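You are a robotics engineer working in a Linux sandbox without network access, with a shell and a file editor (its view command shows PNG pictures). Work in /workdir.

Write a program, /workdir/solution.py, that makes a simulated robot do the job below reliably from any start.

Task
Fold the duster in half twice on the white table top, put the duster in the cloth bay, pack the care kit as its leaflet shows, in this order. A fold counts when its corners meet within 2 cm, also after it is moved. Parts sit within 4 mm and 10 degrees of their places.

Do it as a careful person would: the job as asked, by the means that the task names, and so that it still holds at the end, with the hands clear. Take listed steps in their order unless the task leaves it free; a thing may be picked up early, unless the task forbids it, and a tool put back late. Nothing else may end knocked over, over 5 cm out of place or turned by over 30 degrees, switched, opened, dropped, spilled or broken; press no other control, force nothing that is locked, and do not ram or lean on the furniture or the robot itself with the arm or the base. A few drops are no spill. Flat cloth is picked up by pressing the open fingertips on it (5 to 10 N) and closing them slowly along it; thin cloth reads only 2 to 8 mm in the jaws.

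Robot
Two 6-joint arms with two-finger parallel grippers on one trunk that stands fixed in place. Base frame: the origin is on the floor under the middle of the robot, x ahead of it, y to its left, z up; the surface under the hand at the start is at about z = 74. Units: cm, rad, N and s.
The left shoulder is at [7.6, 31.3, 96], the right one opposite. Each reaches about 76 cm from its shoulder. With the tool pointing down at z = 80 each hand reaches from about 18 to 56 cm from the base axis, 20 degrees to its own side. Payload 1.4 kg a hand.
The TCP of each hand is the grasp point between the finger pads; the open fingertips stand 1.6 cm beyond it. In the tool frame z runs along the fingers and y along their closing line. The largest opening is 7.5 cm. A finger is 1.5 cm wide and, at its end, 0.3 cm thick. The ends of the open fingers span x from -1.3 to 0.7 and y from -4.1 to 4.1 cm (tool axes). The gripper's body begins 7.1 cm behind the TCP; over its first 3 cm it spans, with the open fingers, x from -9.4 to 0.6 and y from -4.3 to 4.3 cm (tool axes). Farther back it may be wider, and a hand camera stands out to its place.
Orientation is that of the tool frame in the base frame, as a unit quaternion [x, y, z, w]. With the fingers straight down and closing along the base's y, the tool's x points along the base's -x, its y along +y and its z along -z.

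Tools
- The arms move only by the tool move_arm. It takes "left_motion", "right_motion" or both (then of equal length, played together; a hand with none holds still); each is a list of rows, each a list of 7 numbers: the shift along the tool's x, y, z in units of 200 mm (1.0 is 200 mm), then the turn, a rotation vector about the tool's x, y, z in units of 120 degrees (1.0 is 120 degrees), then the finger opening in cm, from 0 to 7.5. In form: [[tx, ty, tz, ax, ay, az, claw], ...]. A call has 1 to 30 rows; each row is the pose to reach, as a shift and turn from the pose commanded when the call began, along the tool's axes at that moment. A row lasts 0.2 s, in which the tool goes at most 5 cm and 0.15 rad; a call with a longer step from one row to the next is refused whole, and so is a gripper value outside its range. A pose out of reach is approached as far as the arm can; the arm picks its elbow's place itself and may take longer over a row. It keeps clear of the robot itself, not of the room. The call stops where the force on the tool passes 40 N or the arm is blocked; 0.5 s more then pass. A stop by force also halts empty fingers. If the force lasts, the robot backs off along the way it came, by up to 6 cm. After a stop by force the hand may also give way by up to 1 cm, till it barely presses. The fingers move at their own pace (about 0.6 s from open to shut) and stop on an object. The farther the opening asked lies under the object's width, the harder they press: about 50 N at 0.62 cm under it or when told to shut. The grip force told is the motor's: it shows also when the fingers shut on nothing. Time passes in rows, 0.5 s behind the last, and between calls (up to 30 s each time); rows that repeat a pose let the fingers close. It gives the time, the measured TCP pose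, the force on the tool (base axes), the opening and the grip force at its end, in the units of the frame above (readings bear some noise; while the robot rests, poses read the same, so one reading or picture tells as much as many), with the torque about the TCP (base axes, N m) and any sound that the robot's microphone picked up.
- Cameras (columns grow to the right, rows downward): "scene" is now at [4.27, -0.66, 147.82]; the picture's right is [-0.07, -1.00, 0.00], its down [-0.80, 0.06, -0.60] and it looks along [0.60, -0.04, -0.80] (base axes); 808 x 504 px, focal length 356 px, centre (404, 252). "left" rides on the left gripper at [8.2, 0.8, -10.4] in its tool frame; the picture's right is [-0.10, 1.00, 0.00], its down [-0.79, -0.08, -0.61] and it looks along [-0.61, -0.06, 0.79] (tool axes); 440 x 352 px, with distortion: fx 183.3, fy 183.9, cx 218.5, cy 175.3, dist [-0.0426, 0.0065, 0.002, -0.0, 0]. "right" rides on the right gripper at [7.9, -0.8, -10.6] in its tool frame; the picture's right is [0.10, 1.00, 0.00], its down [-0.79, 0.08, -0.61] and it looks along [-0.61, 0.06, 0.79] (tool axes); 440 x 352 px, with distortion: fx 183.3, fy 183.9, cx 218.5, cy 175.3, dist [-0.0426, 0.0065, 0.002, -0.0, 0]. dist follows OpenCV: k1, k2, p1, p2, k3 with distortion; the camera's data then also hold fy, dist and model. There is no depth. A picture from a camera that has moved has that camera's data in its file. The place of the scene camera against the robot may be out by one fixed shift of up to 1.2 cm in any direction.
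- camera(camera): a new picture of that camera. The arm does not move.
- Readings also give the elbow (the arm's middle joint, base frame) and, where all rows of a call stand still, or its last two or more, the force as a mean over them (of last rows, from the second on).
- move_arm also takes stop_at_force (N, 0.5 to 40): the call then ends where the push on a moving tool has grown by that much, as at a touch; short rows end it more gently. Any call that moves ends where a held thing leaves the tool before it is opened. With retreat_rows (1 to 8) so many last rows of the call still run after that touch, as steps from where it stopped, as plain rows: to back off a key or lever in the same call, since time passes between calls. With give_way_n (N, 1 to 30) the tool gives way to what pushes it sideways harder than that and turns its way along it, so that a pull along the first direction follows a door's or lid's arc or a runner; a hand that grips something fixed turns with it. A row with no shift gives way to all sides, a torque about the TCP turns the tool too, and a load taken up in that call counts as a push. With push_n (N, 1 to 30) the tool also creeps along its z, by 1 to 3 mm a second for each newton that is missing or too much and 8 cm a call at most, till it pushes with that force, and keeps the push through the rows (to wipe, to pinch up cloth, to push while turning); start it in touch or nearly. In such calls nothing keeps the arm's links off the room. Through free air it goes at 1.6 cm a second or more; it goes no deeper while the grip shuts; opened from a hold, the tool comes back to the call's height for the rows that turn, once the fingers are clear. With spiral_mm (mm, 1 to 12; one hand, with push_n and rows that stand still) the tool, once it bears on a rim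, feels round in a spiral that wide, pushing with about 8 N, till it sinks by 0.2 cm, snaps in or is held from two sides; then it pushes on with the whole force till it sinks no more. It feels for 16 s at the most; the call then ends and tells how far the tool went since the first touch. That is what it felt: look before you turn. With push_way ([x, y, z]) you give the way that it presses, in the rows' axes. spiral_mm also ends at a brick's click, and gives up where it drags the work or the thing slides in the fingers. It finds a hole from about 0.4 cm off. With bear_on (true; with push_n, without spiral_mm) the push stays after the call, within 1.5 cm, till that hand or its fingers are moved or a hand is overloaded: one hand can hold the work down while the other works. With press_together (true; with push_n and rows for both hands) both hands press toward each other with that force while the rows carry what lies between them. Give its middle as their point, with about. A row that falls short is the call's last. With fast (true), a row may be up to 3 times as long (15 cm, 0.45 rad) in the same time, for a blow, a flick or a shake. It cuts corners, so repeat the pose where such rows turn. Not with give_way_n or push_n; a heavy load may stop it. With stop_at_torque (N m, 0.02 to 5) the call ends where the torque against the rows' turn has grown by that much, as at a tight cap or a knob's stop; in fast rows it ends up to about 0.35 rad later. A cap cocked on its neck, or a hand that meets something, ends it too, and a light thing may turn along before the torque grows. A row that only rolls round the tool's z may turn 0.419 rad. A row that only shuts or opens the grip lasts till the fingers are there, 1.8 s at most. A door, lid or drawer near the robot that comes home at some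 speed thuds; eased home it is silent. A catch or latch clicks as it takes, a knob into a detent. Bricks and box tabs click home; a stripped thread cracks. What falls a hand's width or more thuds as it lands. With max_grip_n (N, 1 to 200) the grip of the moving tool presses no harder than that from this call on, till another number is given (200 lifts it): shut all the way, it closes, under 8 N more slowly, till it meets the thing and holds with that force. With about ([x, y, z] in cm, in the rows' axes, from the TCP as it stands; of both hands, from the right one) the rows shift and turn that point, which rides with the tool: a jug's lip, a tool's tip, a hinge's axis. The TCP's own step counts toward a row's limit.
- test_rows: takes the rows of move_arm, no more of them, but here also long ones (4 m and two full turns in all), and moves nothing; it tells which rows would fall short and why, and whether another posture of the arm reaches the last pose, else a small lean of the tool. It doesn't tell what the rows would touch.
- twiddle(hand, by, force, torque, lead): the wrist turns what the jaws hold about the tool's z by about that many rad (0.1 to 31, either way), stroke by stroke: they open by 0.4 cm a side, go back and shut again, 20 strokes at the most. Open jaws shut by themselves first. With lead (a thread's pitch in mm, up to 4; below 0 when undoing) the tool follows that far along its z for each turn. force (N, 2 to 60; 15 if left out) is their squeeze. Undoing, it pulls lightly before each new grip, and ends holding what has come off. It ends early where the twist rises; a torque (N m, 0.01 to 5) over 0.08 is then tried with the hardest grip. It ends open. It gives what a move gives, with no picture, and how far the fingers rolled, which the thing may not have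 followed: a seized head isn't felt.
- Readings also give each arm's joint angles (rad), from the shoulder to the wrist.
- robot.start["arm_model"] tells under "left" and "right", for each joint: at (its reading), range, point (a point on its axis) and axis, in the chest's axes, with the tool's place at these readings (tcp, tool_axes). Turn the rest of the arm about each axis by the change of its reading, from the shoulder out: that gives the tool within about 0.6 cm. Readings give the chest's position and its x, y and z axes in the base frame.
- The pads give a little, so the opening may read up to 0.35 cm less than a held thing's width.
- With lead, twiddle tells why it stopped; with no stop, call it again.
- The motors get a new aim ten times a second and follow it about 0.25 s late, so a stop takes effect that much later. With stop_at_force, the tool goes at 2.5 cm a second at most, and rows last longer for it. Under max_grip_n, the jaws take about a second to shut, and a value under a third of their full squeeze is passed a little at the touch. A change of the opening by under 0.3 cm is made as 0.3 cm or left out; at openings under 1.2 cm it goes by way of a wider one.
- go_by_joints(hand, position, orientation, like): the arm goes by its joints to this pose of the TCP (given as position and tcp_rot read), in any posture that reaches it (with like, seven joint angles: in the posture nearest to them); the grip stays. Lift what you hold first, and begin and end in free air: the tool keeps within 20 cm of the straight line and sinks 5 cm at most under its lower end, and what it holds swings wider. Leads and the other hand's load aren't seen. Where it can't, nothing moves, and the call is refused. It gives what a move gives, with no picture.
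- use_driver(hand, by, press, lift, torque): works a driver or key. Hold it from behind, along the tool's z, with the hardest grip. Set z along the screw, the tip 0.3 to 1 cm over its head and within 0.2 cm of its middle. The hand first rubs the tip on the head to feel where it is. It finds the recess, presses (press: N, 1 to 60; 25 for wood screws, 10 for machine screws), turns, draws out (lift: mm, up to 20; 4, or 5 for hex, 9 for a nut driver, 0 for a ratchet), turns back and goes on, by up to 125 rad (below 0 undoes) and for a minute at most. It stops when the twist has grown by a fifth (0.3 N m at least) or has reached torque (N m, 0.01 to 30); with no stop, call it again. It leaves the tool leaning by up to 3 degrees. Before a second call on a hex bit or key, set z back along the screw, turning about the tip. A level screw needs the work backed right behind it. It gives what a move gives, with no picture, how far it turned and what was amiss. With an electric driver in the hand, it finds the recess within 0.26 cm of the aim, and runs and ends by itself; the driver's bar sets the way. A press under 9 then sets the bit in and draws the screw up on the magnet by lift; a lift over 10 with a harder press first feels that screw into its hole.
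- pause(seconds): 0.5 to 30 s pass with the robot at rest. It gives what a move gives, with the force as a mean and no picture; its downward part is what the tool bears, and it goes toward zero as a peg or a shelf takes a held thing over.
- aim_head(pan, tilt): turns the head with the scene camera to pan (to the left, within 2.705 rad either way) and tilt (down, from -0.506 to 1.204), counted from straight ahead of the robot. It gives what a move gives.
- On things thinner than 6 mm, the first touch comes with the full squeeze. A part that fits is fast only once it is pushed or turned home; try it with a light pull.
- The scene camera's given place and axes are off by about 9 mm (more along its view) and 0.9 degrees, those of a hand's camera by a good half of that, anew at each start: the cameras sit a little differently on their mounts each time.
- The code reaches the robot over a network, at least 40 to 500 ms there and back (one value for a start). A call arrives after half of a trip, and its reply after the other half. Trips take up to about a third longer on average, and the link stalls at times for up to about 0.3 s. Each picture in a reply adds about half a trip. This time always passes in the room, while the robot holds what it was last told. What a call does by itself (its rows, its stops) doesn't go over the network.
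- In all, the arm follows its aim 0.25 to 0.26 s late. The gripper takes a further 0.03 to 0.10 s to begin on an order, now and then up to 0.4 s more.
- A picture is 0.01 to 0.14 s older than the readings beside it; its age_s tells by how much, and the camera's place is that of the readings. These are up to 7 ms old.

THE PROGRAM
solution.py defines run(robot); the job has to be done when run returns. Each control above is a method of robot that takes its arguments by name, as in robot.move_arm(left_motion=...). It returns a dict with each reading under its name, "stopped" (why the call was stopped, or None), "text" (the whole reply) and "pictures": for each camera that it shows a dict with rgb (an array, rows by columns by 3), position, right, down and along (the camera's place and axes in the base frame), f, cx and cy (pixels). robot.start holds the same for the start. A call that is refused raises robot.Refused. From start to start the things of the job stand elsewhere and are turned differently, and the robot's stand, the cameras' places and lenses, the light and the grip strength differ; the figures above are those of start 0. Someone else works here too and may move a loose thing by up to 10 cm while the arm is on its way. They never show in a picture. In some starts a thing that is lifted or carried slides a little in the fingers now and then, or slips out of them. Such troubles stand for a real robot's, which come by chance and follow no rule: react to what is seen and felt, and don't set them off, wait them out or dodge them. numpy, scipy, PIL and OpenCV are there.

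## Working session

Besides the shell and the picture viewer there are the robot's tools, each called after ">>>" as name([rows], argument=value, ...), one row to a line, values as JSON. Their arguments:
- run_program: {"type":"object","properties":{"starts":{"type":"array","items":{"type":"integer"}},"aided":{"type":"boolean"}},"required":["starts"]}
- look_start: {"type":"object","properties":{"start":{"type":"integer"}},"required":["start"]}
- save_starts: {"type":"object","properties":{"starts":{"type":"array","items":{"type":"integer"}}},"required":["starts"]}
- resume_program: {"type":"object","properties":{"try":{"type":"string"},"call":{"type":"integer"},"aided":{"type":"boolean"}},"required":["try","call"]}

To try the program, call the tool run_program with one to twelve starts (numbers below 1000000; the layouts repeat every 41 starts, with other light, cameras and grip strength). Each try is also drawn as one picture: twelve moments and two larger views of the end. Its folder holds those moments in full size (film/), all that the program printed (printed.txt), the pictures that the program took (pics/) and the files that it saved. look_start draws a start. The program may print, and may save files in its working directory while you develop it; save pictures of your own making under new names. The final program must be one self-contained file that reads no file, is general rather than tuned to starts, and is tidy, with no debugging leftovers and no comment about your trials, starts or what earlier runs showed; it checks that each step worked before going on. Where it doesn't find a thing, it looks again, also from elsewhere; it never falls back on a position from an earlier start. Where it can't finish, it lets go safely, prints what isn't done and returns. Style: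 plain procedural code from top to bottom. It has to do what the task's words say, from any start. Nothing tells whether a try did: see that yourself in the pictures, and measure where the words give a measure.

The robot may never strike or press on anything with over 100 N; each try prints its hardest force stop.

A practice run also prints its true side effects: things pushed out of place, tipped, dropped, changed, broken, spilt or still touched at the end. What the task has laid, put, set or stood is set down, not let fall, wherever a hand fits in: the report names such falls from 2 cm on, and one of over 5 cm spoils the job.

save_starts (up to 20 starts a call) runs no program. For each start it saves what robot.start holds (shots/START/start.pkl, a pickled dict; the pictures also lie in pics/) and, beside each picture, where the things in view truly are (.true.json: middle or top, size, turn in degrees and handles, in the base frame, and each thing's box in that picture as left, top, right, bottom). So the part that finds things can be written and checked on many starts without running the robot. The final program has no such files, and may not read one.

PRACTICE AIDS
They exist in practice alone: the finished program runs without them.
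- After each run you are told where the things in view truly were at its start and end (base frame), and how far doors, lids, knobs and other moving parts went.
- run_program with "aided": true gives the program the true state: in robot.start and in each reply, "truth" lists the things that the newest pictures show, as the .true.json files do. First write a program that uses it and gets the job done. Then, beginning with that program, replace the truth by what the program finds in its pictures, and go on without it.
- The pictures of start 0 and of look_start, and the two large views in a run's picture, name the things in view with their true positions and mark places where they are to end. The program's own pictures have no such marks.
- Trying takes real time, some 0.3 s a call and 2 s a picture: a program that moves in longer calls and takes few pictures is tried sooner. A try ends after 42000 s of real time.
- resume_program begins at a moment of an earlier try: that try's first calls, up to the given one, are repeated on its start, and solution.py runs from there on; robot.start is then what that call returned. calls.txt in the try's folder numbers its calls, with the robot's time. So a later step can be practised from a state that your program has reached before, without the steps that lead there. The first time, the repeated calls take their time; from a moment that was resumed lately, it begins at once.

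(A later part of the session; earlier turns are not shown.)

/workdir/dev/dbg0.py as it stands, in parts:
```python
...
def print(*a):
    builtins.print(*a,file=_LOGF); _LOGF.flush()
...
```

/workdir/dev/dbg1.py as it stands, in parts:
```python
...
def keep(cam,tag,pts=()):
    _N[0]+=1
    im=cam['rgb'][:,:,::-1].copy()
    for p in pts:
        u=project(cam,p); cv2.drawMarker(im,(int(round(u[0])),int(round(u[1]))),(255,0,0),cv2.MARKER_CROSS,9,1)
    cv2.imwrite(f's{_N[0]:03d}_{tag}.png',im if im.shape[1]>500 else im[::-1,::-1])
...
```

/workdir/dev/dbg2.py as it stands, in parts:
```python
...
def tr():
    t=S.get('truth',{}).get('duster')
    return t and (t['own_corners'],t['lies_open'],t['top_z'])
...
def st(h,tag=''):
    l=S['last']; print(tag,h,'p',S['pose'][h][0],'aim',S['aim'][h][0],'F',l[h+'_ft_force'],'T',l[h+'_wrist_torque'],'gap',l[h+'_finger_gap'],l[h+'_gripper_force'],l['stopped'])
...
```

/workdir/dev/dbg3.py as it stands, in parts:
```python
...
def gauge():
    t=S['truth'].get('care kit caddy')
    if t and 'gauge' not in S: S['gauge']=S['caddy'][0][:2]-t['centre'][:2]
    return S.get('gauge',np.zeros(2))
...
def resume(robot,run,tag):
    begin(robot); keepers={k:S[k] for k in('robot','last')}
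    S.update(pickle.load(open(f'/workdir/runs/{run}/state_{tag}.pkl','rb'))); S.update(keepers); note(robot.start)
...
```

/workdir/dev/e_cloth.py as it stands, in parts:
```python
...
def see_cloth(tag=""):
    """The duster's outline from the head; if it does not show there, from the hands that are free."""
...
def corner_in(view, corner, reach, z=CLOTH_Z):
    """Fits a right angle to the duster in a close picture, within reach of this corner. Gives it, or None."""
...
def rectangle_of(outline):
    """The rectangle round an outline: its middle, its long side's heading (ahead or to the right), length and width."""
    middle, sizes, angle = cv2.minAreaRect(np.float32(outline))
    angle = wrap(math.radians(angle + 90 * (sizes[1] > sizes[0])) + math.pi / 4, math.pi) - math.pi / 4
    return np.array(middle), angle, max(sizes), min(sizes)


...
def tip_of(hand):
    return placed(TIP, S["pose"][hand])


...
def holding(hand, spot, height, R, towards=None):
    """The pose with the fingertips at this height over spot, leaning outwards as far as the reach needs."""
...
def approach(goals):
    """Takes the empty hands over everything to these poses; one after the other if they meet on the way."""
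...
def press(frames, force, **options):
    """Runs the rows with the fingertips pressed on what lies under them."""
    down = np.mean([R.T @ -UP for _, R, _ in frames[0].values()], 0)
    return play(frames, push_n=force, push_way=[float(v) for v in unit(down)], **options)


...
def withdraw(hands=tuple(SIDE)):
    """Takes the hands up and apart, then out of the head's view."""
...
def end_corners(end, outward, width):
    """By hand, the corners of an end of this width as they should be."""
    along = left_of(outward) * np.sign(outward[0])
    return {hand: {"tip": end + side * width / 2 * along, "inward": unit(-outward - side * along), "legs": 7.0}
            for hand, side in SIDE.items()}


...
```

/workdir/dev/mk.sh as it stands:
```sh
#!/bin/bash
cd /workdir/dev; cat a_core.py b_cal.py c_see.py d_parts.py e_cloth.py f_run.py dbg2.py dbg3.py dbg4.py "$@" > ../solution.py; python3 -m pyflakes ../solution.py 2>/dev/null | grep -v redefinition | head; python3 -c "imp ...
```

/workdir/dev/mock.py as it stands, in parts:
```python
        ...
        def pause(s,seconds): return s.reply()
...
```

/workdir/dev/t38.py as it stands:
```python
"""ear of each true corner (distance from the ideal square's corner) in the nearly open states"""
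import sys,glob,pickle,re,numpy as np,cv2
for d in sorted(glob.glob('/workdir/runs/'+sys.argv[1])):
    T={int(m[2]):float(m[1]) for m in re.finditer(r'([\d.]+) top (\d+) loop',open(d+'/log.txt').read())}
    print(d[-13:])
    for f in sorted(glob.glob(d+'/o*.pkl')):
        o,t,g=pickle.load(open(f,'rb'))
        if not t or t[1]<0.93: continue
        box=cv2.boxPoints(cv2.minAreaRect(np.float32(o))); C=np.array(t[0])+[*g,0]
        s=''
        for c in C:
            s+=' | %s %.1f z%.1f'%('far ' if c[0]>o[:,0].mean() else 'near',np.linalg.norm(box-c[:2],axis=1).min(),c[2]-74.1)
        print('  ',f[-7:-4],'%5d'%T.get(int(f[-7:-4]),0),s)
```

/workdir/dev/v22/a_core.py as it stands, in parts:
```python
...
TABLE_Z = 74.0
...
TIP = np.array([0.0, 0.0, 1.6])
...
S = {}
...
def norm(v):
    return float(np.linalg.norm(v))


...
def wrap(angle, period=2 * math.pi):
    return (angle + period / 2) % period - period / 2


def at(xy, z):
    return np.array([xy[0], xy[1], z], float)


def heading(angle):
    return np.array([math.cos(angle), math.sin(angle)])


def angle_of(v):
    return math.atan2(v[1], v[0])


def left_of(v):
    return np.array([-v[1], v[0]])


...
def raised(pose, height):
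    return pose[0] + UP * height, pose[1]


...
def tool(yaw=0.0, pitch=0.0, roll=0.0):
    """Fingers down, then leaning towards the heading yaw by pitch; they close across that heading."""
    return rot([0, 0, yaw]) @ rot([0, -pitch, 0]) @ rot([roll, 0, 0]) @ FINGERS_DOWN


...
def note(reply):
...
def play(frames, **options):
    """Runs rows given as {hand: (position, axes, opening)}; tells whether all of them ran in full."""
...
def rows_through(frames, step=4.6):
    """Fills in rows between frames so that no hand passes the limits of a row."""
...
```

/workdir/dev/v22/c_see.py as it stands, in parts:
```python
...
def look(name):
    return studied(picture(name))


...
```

View /tmp/m.png

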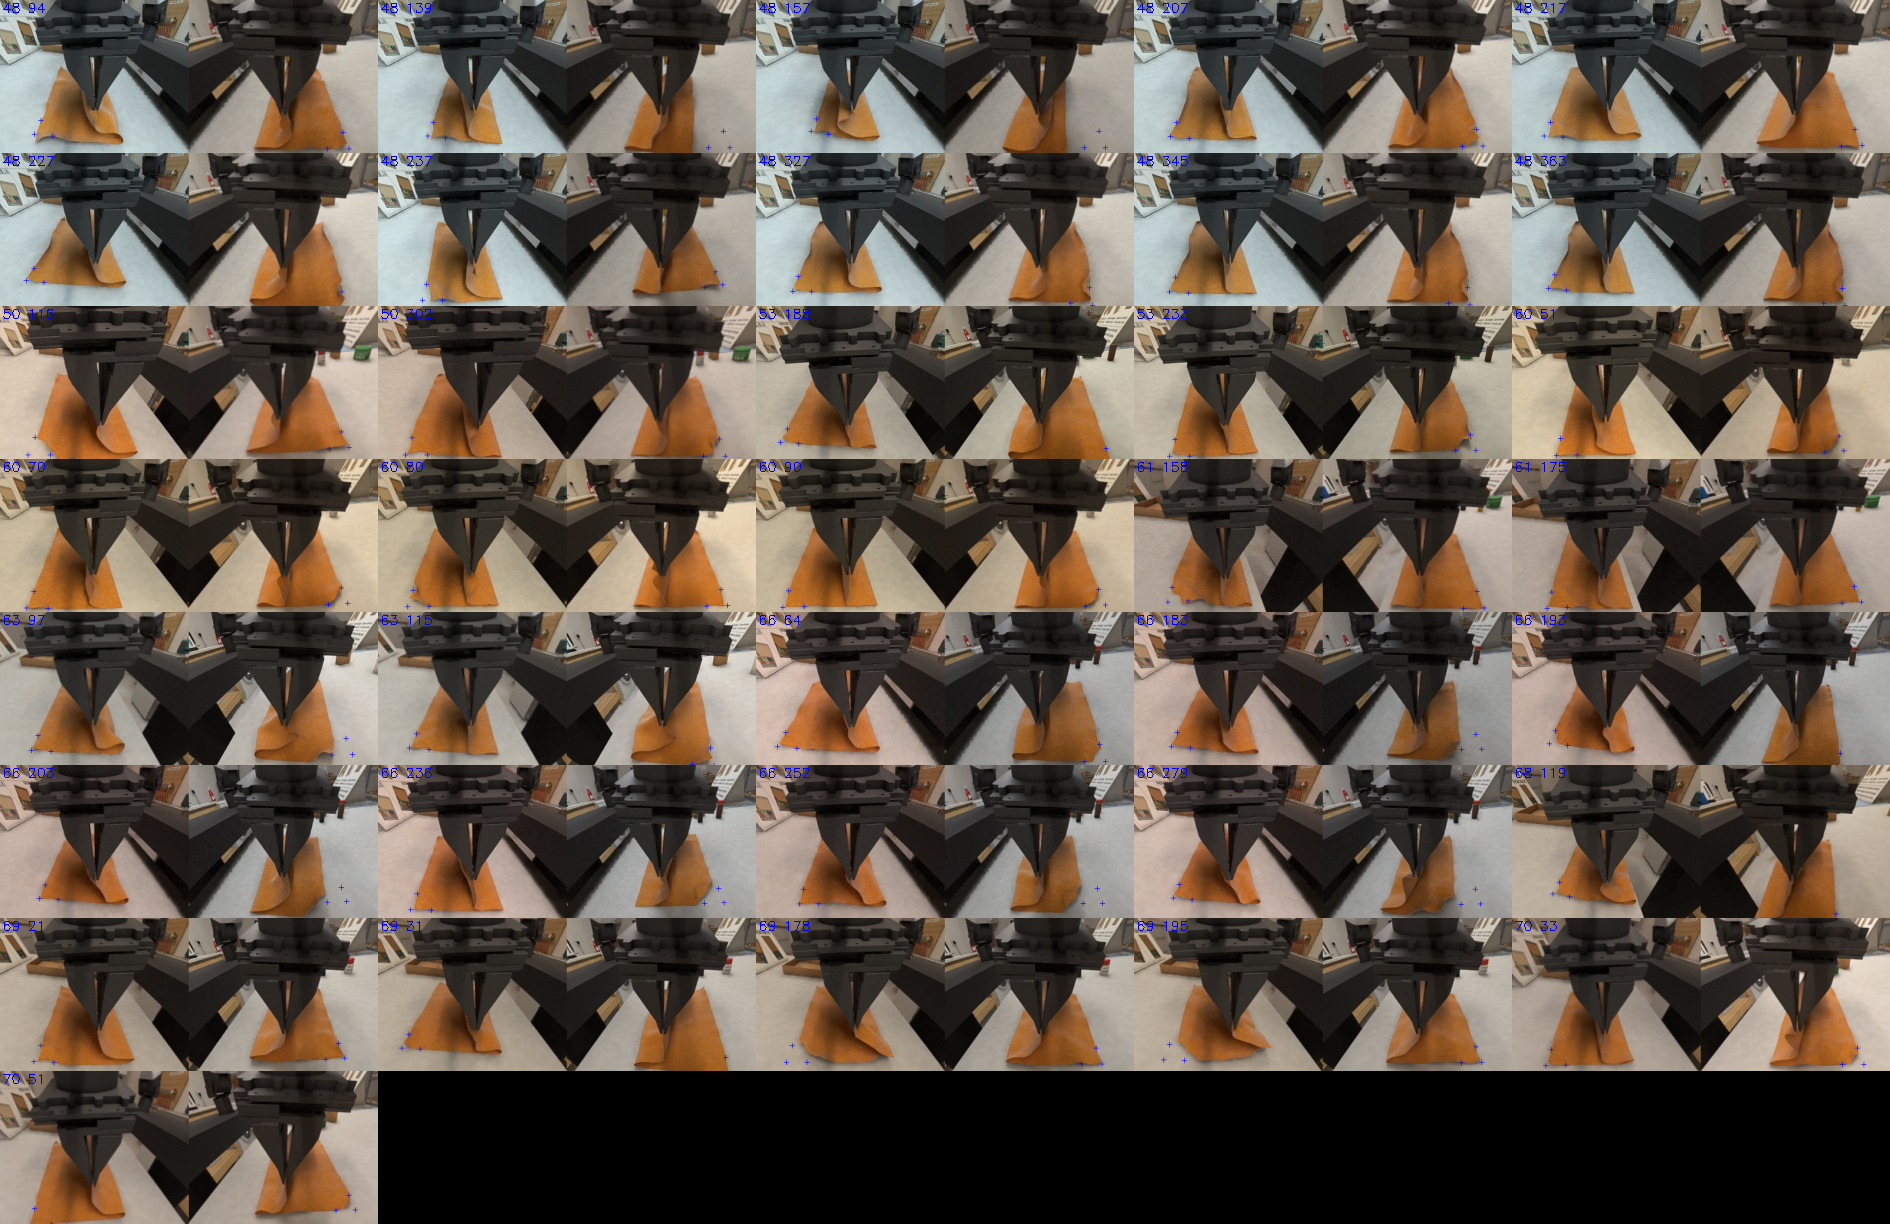

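```bash
cd /workdir/dev; python3 t38.py '205_start*' | awk '/start/ || $2<1300'; python3 t38.py '199_start*' | awk '/start/ || $2<1100';  python3 t38.py '185_start*' | awk '/start/ || $2<1100'; cat dbg3.py | head -60; cat x5.py | head -30; cat r5.sh
```

```text
s/205_start48
s/205_start50
   030   463  | far  1.1 z1.1 | far  1.3 z0.7 | near 0.4 z0.0 | near 0.7 z0.0
   088   932  | far  0.7 z0.3 | far  1.1 z0.0 | near 0.5 z0.9 | near 1.0 z0.9
   125  1167  | far  0.9 z0.5 | far  1.3 z0.0 | near 0.5 z0.3 | near 3.9 z1.8
   133  1234  | near 0.5 z0.5 | near 0.5 z0.5 | far  0.6 z0.7 | far  1.5 z0.0
s/205_start53
   056   654  | near 0.5 z0.0 | far  0.8 z0.3 | far  0.9 z0.6 | near 1.0 z0.8
   115  1153  | far  1.2 z1.1 | near 1.0 z0.0 | near 0.4 z0.5 | far  1.4 z0.5
s/205_start58
   050  1071  | far  0.2 z0.5 | near 5.5 z0.0 | near 0.4 z0.0 | far  2.8 z1.6
   066  1193  | far  0.8 z0.9 | near 4.2 z0.0 | near 0.2 z0.0 | far  3.7 z1.6
   074  1253  | near 0.8 z0.3 | far  5.2 z0.7 | far  0.6 z1.1 | near 2.9 z0.0
s/205_start59
s/205_start60
   041   950  | far  1.1 z0.7 | far  1.3 z1.4 | near 0.7 z0.5 | near 0.6 z0.9
s/205_start61
s/205_start63
   024   417  | far  2.1 z1.3 | far  0.5 z0.0 | near 0.1 z0.1 | near 0.5 z0.1
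s/205_start66
   063  1148  | near 0.2 z0.0 | far  3.2 z0.0 | far  0.5 z0.7 | near 0.6 z0.9
   073  1220  | far  0.6 z0.8 | near 3.1 z1.4 | near 0.4 z0.2 | far  1.2 z0.0
   081  1279  | near 0.1 z0.6 | far  1.6 z0.0 | far  0.3 z0.6 | near 0.5 z0.4
s/205_start68
s/205_start69
   020   382  | far  0.9 z0.4 | near 0.8 z0.0 | near 0.7 z0.0 | far  1.1 z0.2
   030   463  | near 0.4 z0.6 | far  0.8 z0.8 | far  1.4 z1.5 | near 0.3 z0.1
   040   540  | far  0.6 z0.5 | near 0.6 z0.0 | near 0.5 z0.0 | far  0.5 z0.0
s/205_start70
   032   504  | near 0.4 z1.1 | near 0.4 z0.8 | far  1.1 z1.0 | far  3.2 z1.1
s/199_start21
   030   527  | far  0.9 z0.4 | near 1.2 z0.9 | near 0.3 z0.0 | far  0.9 z1.4
s/199_start23
s/199_start24
   041   681  | near 0.8 z0.6 | far  1.1 z0.2 | far  1.0 z1.6 | near 0.3 z0.1
   051   751  | far  0.6 z0.8 | near 0.6 z0.0 | near 0.1 z0.0 | far  0.9 z0.0
s/199_start26
   018   392  | near 0.5 z0.2 | far  1.6 z2.0 | far  0.7 z0.5 | near 1.2 z0.0
s/199_start27
   030   522  | near 1.2 z1.1 | far  2.3 z1.6 | far  0.7 z1.0 | near 0.4 z0.9
   039   592  | far  0.4 z0.1 | near 0.8 z0.0 | near 0.5 z0.0 | far  1.2 z0.0
s/199_start29
   022   331  | far  0.2 z0.1 | near 0.2 z0.1 | near 0.7 z0.0 | far  2.7 z0.8
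s/199_start30
s/199_start43
s/199_start45
   093   960  | far  0.7 z0.0 | far  0.9 z0.0 | near 0.2 z0.0 | near 0.3 z0.0
s/199_start47
   086  1080  | far  0.6 z0.2 | far  2.3 z1.3 | near 0.3 z0.8 | near 3.7 z0.0
s/199_start49
   030   398  | far  1.2 z0.4 | near 0.7 z0.0 | near 0.6 z0.0 | far  1.2 z1.6
   131  1067  | near 0.7 z0.0 | near 1.0 z1.3 | far  0.5 z0.0 | far  2.9 z0.6
s/199_start51
ns/185_start1
   057   935  | far  1.6 z0.0 | far  1.9 z0.9 | near 1.9 z1.6 | near 4.1 z0.0
s/185_start11
   057  1002  | near 0.4 z0.9 | far  1.7 z0.0 | far  0.6 z0.5 | near 1.0 z0.7
s/185_start13
s/185_start14
   048   867  | near 0.4 z1.1 | near 0.3 z0.0 | far  0.8 z0.6 | far  4.6 z1.2
s/185_start16
   028   440  | far  1.4 z1.5 | near 0.5 z0.0 | near 1.0 z0.0 | far  1.2 z1.1
   095  1041  | far  1.3 z0.7 | near 1.2 z0.0 | near 0.9 z0.0 | far  2.6 z0.8
s/185_start17
   041   643  | far  1.4 z2.0 | near 0.7 z0.0 | near 0.9 z1.2 | far  0.8 z1.2
s/185_start18
   050   756  | near 0.5 z0.1 | near 2.7 z0.0 | far  0.4 z0.0 | far  0.6 z0.0
s/185_start20
ns/185_start3
   096   987  | near 0.4 z0.0 | near 2.3 z1.1 | far  1.4 z0.0 | far  1.7 z1.6
ns/185_start5
   025   379  | far  0.4 z0.2 | near 1.9 z0.2 | near 0.7 z0.0 | far  0.8 z0.4
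ns/185_start7
ns/185_start9

def top(tag='',cam=None,outline=None,k=6,c=None,pts=()):
    cam=cam or picture('scene'); _N[0]+=1
    c=c if c is not None else S['zone']+[14,0]
    x1,y1=c[0]+24,c[1]+25
    X,Y=np.meshgrid(x1-np.arange(48*k)/k,y1-np.arange(50*k)/k,indexing='ij')
    im=sample(cam['rgb'],project(cam,np.stack([X,Y,0*X+74.2],-1)))[:,:,::-1].copy()
    px=lambda q:(int((y1-q[1])*k),int((x1-q[0])*k))
    t=S['truth'].get('duster'); off=gauge()
    if t:
        for i,q in enumerate(t['own_corners']):
            u=px(np.array(q[:2])+off); cv2.putText(im,str(i),(u[0]-4,u[1]+4),0,0.45,(255,0,0),1)
    if outline is not None:
        for q in corners_of(outline):
            if q['flaw']<1.5: cv2.line(im,px(q['tip']-q['inward']*2.5),px(q['tip']-q['inward']*1),(0,160,0) if q['flaw']<1 else (0,0,255),2)
    for q in pts: cv2.drawMarker(im,px(q),(0,160,0),cv2.MARKER_CROSS,9,1)
    cv2.imwrite(f's{_N[0]:03d}_T{tag}.png',im)
    print('top',_N[0],tag,tr(),'area',outline is not None and round(area_of(outline)), dists())
    return cam
def gauge():
    t=S['truth'].get('care kit caddy')
    if t and 'gauge' not in S: S['gauge']=S['caddy'][0][:2]-t['centre'][:2]
    return S.get('gauge',np.zeros(2))
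def dists():
    if not tr(): return
    C=np.array(tr()[0]); return [round(norm(C[i]-C[j]),1) for i,j in((0,1),(1,2),(2,3),(3,0),(0,2),(1,3))]
def near_corner(p):
    if not tr(): return
    E=np.array(tr()[0])[:,:2]+gauge()-p; i=int(np.linalg.norm(E,axis=1).argmin()); return i,E[i].round(1)
def resume(robot,run,tag):
    begin(robot); keepers={k:S[k] for k in('robot','last')}
    S.update(pickle.load(open(f'/workdir/runs/{run}/state_{tag}.pkl','rb'))); S.update(keepers); note(robot.start)
def mark(tag):
    note(S['robot'].pause(seconds=0.5)); dump(tag); print('MARK',tag)
def watch(hand, tag):
    keep(look(hand), hand + '_' + tag.replace(' ', '')); print(tag, tr(), dists(), gap(hand), 'tip', tip_of(hand))
def pairs(ahead):
    if not tr(): return
    C=np.array(tr()[0]); A=np.array([[*ahead,0],[*left_of(ahead),0],[0,0,1]]); m=C.mean(0); m[2]=74
    return 'in frame', ((C-m)@A.T).round(1).tolist()
def variant():
    import os
    for k in range(1000):
        try: os.mkdir(f'/tmp/variant/{k}'); return k
        except FileExistsError: pass
def set_layers(outline):
    if not tr(): return
    C=np.array(tr()[0]); o=np.argsort(C[:,0]); far,near=list(o[2:]),list(o[:2])
    mate={f:next((n for n in near if (n-f)%2),near[0]) for f in far}
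    far.sort(key=lambda f:C[f,2]+C[mate[f],2])
    S['layers']=[far[0],far[1],mate[far[1]],mate[far[0]]]
def layers(ahead):
    if not tr() or 'layers' not in S: return
    S['truth']={t['name']:t for t in S['last'].get('truth',[])} if S['last'].get('truth') and 0 else S['truth']
    C=np.array(tr()[0])[S['layers']]; A=np.array([[*ahead,0],[*left_of(ahead),0],[0,0,1]])
    return ' '.join('(%.1f %.1f %.1f)'%tuple(v) for v in ((C-C[0])@A.T)[1:])+' max %.1f'%max(dists())
def sample_view(view,tag,ahead):
    _N[0]+=1
    pickle.dump(dict(view={k:view.get(k) for k in('pose','f','c','dist','rgb','name','gap','tool')},truth=tr(),gauge=gauge(),
        S={k:v for k,v in S.items() if k in('fix','own gripper','caddy','table','parts','layers','open corner','zone','far','pose','felt table')}),open(f'v{_N[0]:03d}_{tag}.pkl','wb'))

V = {}

def take_both_layers(corners, ahead):
    def crease_up(share):
        a, b, c = V.get('tent', (3.0, 3.0, 8.4))
        spot = crease + share ** 2 * (a * ahead + b * along)
        return holding("right", spot, c * share, at_crease(ahead, V.get('ktrail', 0.4) * share ** 2, 0.0), ahead)

    def under_hem(depth, height, opening=6.0):
        R = at_hem(ahead, -0.6 - V.get('roll', 0) * min(1, (6 - opening) / 3), 0.6)
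        lower_tip = at(corner + depth * ahead - V.get('side', 3.7) * along, TABLE_Z + height) + behind
        return lower_tip + R[:, 1] * np.sign(R[:2, 1] @ ahead) * opening / 2 - R @ TIP, R, float(opening)

    along, corner, behind = left_of(ahead), corners["left"]["tip"], np.zeros(3)
    hold = corner_hold("right", corners["right"], 1, 0.12, V.get('inset', 2.7), 2.6)
    def pin(height):
        return holding("left", corner + 2.7 * ahead - V.get('pin', 2.2) * along, height, at_hem(ahead, 0.0, 0.68))
    S["grip"]["left"] = 0.0
    approach({"left": pin(5.0)})
    corner = (corner_in(look("left"), corners["left"], 2.0, CLOTH_Z + 0.2) or corners["left"])["tip"]
    travel({"left": [pin(1.5), pin(0.5), pin(-0.3), pin(-1.0)]}, 1.5)
    print('PIN', tip_of('left'), S['last']['left_ft_force'])
    try:
        take_up({"right": hold}, layers=2)
        show('pinned', ahead)
    finally:
        travel({"left": [pin(1.0), raised(pin(1.0), 2.5)]}, 1.0)
    crease, S["grip"]["left"] = tip_of("right")[:2], 6.0
    p, R, _ = under_hem(-1.5, 4.0)
#!/bin/bash
date; cd /workdir/runs; for d in $(ls -d [0-9]*_start* | tail -$1); do echo $d; grep -v "bear\|corner \|SHOW lay\| top [0-9]\|START\|CHK\|SHOW in" $d/log.txt | cut -c1-200; grep -A8 Traceback $d/printed.txt; done
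```

```bash
cd /workdir/dev; grep -n "MARK edge33" ../runs/205_start70/log.txt; awk '$2>503 && $2<510' ../runs/205_start70/calls.txt; cat > x6.py <<'E'

def ear_state(tag, hand, corner, pic=True):
    view = look(hand)
    if pic: keep(view, tag)
    A = np.array([[*corner['inward'], 0], [*left_of(corner['inward']), 0], [0, 0, 1]])
    print('EAR', tag, hand, 'tip', (tip_of(hand) - at(corner['tip'], 74)) @ A.T, S['last'][hand + '_ft_force'],
          tr() and [((np.array(c) + at(gauge() - corner['tip'], -74.1)) @ A.T).round(1).tolist() for c in tr()[0] if norm(c[:2] - corner['tip']) < 9])

def iron(hand, corner, tests):
    yaw = wrap(angle_of(corner['inward']) + math.pi / 2, math.pi)
    def pose(inside, height):
        p, R = holding(hand, corner['tip'] + 0.3 * corner['inward'], 3.0, tool(yaw))
        return at(corner['tip'] + inside * corner['inward'], level + height) - R @ TIP, R
    def go(stations, step):
        play(rows_through([{hand: (*pose(*s), 0.0)} for s in stations], step))
    level, S['grip'][hand] = TABLE_Z, 0.0
    approach({hand: pose(5.5, 4.0)})
    corner = corner_in(look(hand), corner, 2.0) or corner
    ear_state('before', hand, corner)
    go([(5.5, 1.5), (5.5, 0.6), (5.5, 0.6)], 1.0)
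    press([{hand: (*raised(S['aim'][hand], -0.04 * (k + 1)), 0.0)} for k in range(6)], 3)
    level = tip_of(hand)[2]; st(hand, 'level %.2f' % level)
    for force, seconds in tests:
        go([(5.5, 1.5), (5.5, 0.5), (5.5, 0.4), (5.5, 0.4)], 1.0)
        h = 0.4 + (0.4 + level - tip_of(hand)[2]) * 0.7
        go([(5.0, h), (0.5, h), (0.5, h)], 0.6)
        ear_state('swept', hand, corner)
        if force:
            press([{hand: (*raised(S['aim'][hand], -0.04 * (k + 1)), 0.0)} for k in range(8)], force, bear_on=True)
            ear_state('pressed', hand, corner, False)
        if seconds: note(S['robot'].pause(seconds=seconds)); ear_state('held', hand, corner, False)
        go([(0.5, 1.0), (1.5, 4.0)], 1.5)
        ear_state('free%d_%d' % (force, seconds), hand, corner)
        go([(5.5, 4.0)], 2.0)
    note(S['robot'].pause(seconds=10)); ear_state('later', hand, corner, False)

def run(robot):
    resume(robot, '205_start70', 'edge33')
    outline = see_cloth('loop')
    middle, angle, length, width = rectangle_of(outline); ahead = heading(wrap(angle, math.pi / 2))
    far = end_corners(middle + ahead * 14.4, ahead, 28.8); near = end_corners(middle - ahead * 14.4, -ahead, 28.8)
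    iron('right', far['right'], [(0, 0), (4, 0), (4, 15), (15, 0)])
    withdraw()
    iron('left', far['left'], [(4, 0), (15, 0), (4, 25)])
    withdraw(); see_cloth('loop')
E
./mk.sh l2.py x6.py
```

```text
161: 505.9 MARK edge33
341 504.1 s move_arm
342 504.2 s camera
343 504.4 s test_rows
344 504.5 s test_rows
345 504.6 s test_rows
346 504.7 s camera
347 505.9 s pause
348 506.0 s test_rows
349 506.2 s test_rows
```

```bash
cd /workdir/dev; cat x6.py; wc -l *.py | tail -80; cat r5.sh
```

```text
def ear_state(tag, hand, corner, pic=True):
    view = look(hand)
    if pic: keep(view, tag)
    A = np.array([[*corner['inward'], 0], [*left_of(corner['inward']), 0], [0, 0, 1]])
    print('EAR', tag, hand, 'tip', (tip_of(hand) - at(corner['tip'], 74)) @ A.T, S['last'][hand + '_ft_force'],
          tr() and [((np.array(c) + at(gauge() - corner['tip'], -74.1)) @ A.T).round(1).tolist() for c in tr()[0] if norm(c[:2] - corner['tip']) < 9])

def iron(hand, corner, tests):
    yaw = wrap(angle_of(corner['inward']) + math.pi / 2, math.pi)
    def pose(inside, height):
        p, R = holding(hand, corner['tip'] + 0.3 * corner['inward'], 3.0, tool(yaw))
        return at(corner['tip'] + inside * corner['inward'], level + height) - R @ TIP, R
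    def go(stations, step):
        play(rows_through([{hand: (*pose(*s), 0.0)} for s in stations], step))
    level, S['grip'][hand] = TABLE_Z, 0.0
    approach({hand: pose(5.5, 4.0)})
    corner = corner_in(look(hand), corner, 2.0) or corner
    ear_state('before', hand, corner)
    go([(5.5, 1.5), (5.5, 0.6), (5.5, 0.6)], 1.0)
    press([{hand: (*raised(S['aim'][hand], -0.04 * (k + 1)), 0.0)} for k in range(6)], 3)
    level = tip_of(hand)[2]; st(hand, 'level %.2f' % level)
    for force, seconds in tests:
        go([(5.5, 1.5), (5.5, 0.5), (5.5, 0.4), (5.5, 0.4)], 1.0)
        h = 0.4 + (0.4 + level - tip_of(hand)[2]) * 0.7
        go([(5.0, h), (0.5, h), (0.5, h)], 0.6)
        ear_state('swept', hand, corner)
        if force:
            press([{hand: (*raised(S['aim'][hand], -0.04 * (k + 1)), 0.0)} for k in range(8)], force, bear_on=True)
            ear_state('pressed', hand, corner, False)
        if seconds: note(S['robot'].pause(seconds=seconds)); ear_state('held', hand, corner, False)
        go([(0.5, 1.0), (1.5, 4.0)], 1.5)
        ear_state('free%d_%d' % (force, seconds), hand, corner)
        go([(5.5, 4.0)], 2.0)
    note(S['robot'].pause(seconds=10)); ear_state('later', hand, corner, False)

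def run(robot):
    resume(robot, '205_start70', 'edge33')
    outline = see_cloth('loop')
    middle, angle, length, width = rectangle_of(outline); ahead = heading(wrap(angle, math.pi / 2))
    far = end_corners(middle + ahead * 14.4, ahead, 28.8); near = end_corners(middle - ahead * 14.4, -ahead, 28.8)
    iron('right', far['right'], [(0, 0), (4, 0), (4, 15), (15, 0)])
    withdraw()
    iron('left', far['left'], [(4, 0), (15, 0), (4, 25)])
    withdraw(); see_cloth('loop')
     44 p2.py
     19 p3.py
      9 p4.py
     12 p5.py
     20 p6.py
     28 p7.py
     18 p8.py
     14 p9.py
     18 pt.py
     26 q0.py
     14 q1.py
     18 q2.py
     19 s2.py
     20 s3.py
     15 s4.py
     19 sel.py
     19 show.py
     17 st.py
     11 t10.py
     14 t11.py
     13 t12.py
      5 t13.py
     20 t14.py
     14 t15.py
     28 t16.py
     19 t17.py
     24 t18.py
     17 t19.py
     19 t2.py
     41 t20.py
     24 t21.py
     33 t22.py
     22 t23.py
     10 t24.py
     12 t25.py
     24 t26.py
      6 t27.py
     26 t28.py
      9 t29.py
     70 t3.py
     26 t30.py
     25 t31.py
     37 t32.py
     20 t33.py
     36 t34.py
     19 t35.py
     17 t36.py
     10 t37.py
     13 t38.py
     21 t39.py
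     39 t4.py
     20 t5.py
     42 t6.py
     23 t7.py
     20 t8.py
     13 t9.py
      5 t_ik.py
     21 tops.py
     46 u0.py
     31 v1.py
     36 v2.py
     37 vis0.py
     12 vv.py
      8 w1.py
     11 w2.py
     22 w3.py
     15 w4.py
     22 x0.py
     32 x1.py
     83 x2.py
     10 x3.py
     44 x4.py
     76 x5.py
     45 x6.py
     10 y1.py
     24 y2.py
     15 z3.py
      9 zoom.py
     15 zz.py
  24220 total
#!/bin/bash
date; cd /workdir/runs; for d in $(ls -d [0-9]*_start* | tail -$1); do echo $d; grep -v "bear\|corner \|SHOW lay\| top [0-9]\|START\|CHK\|SHOW in" $d/log.txt | cut -c1-200; grep -A8 Traceback $d/printed.txt; done
```

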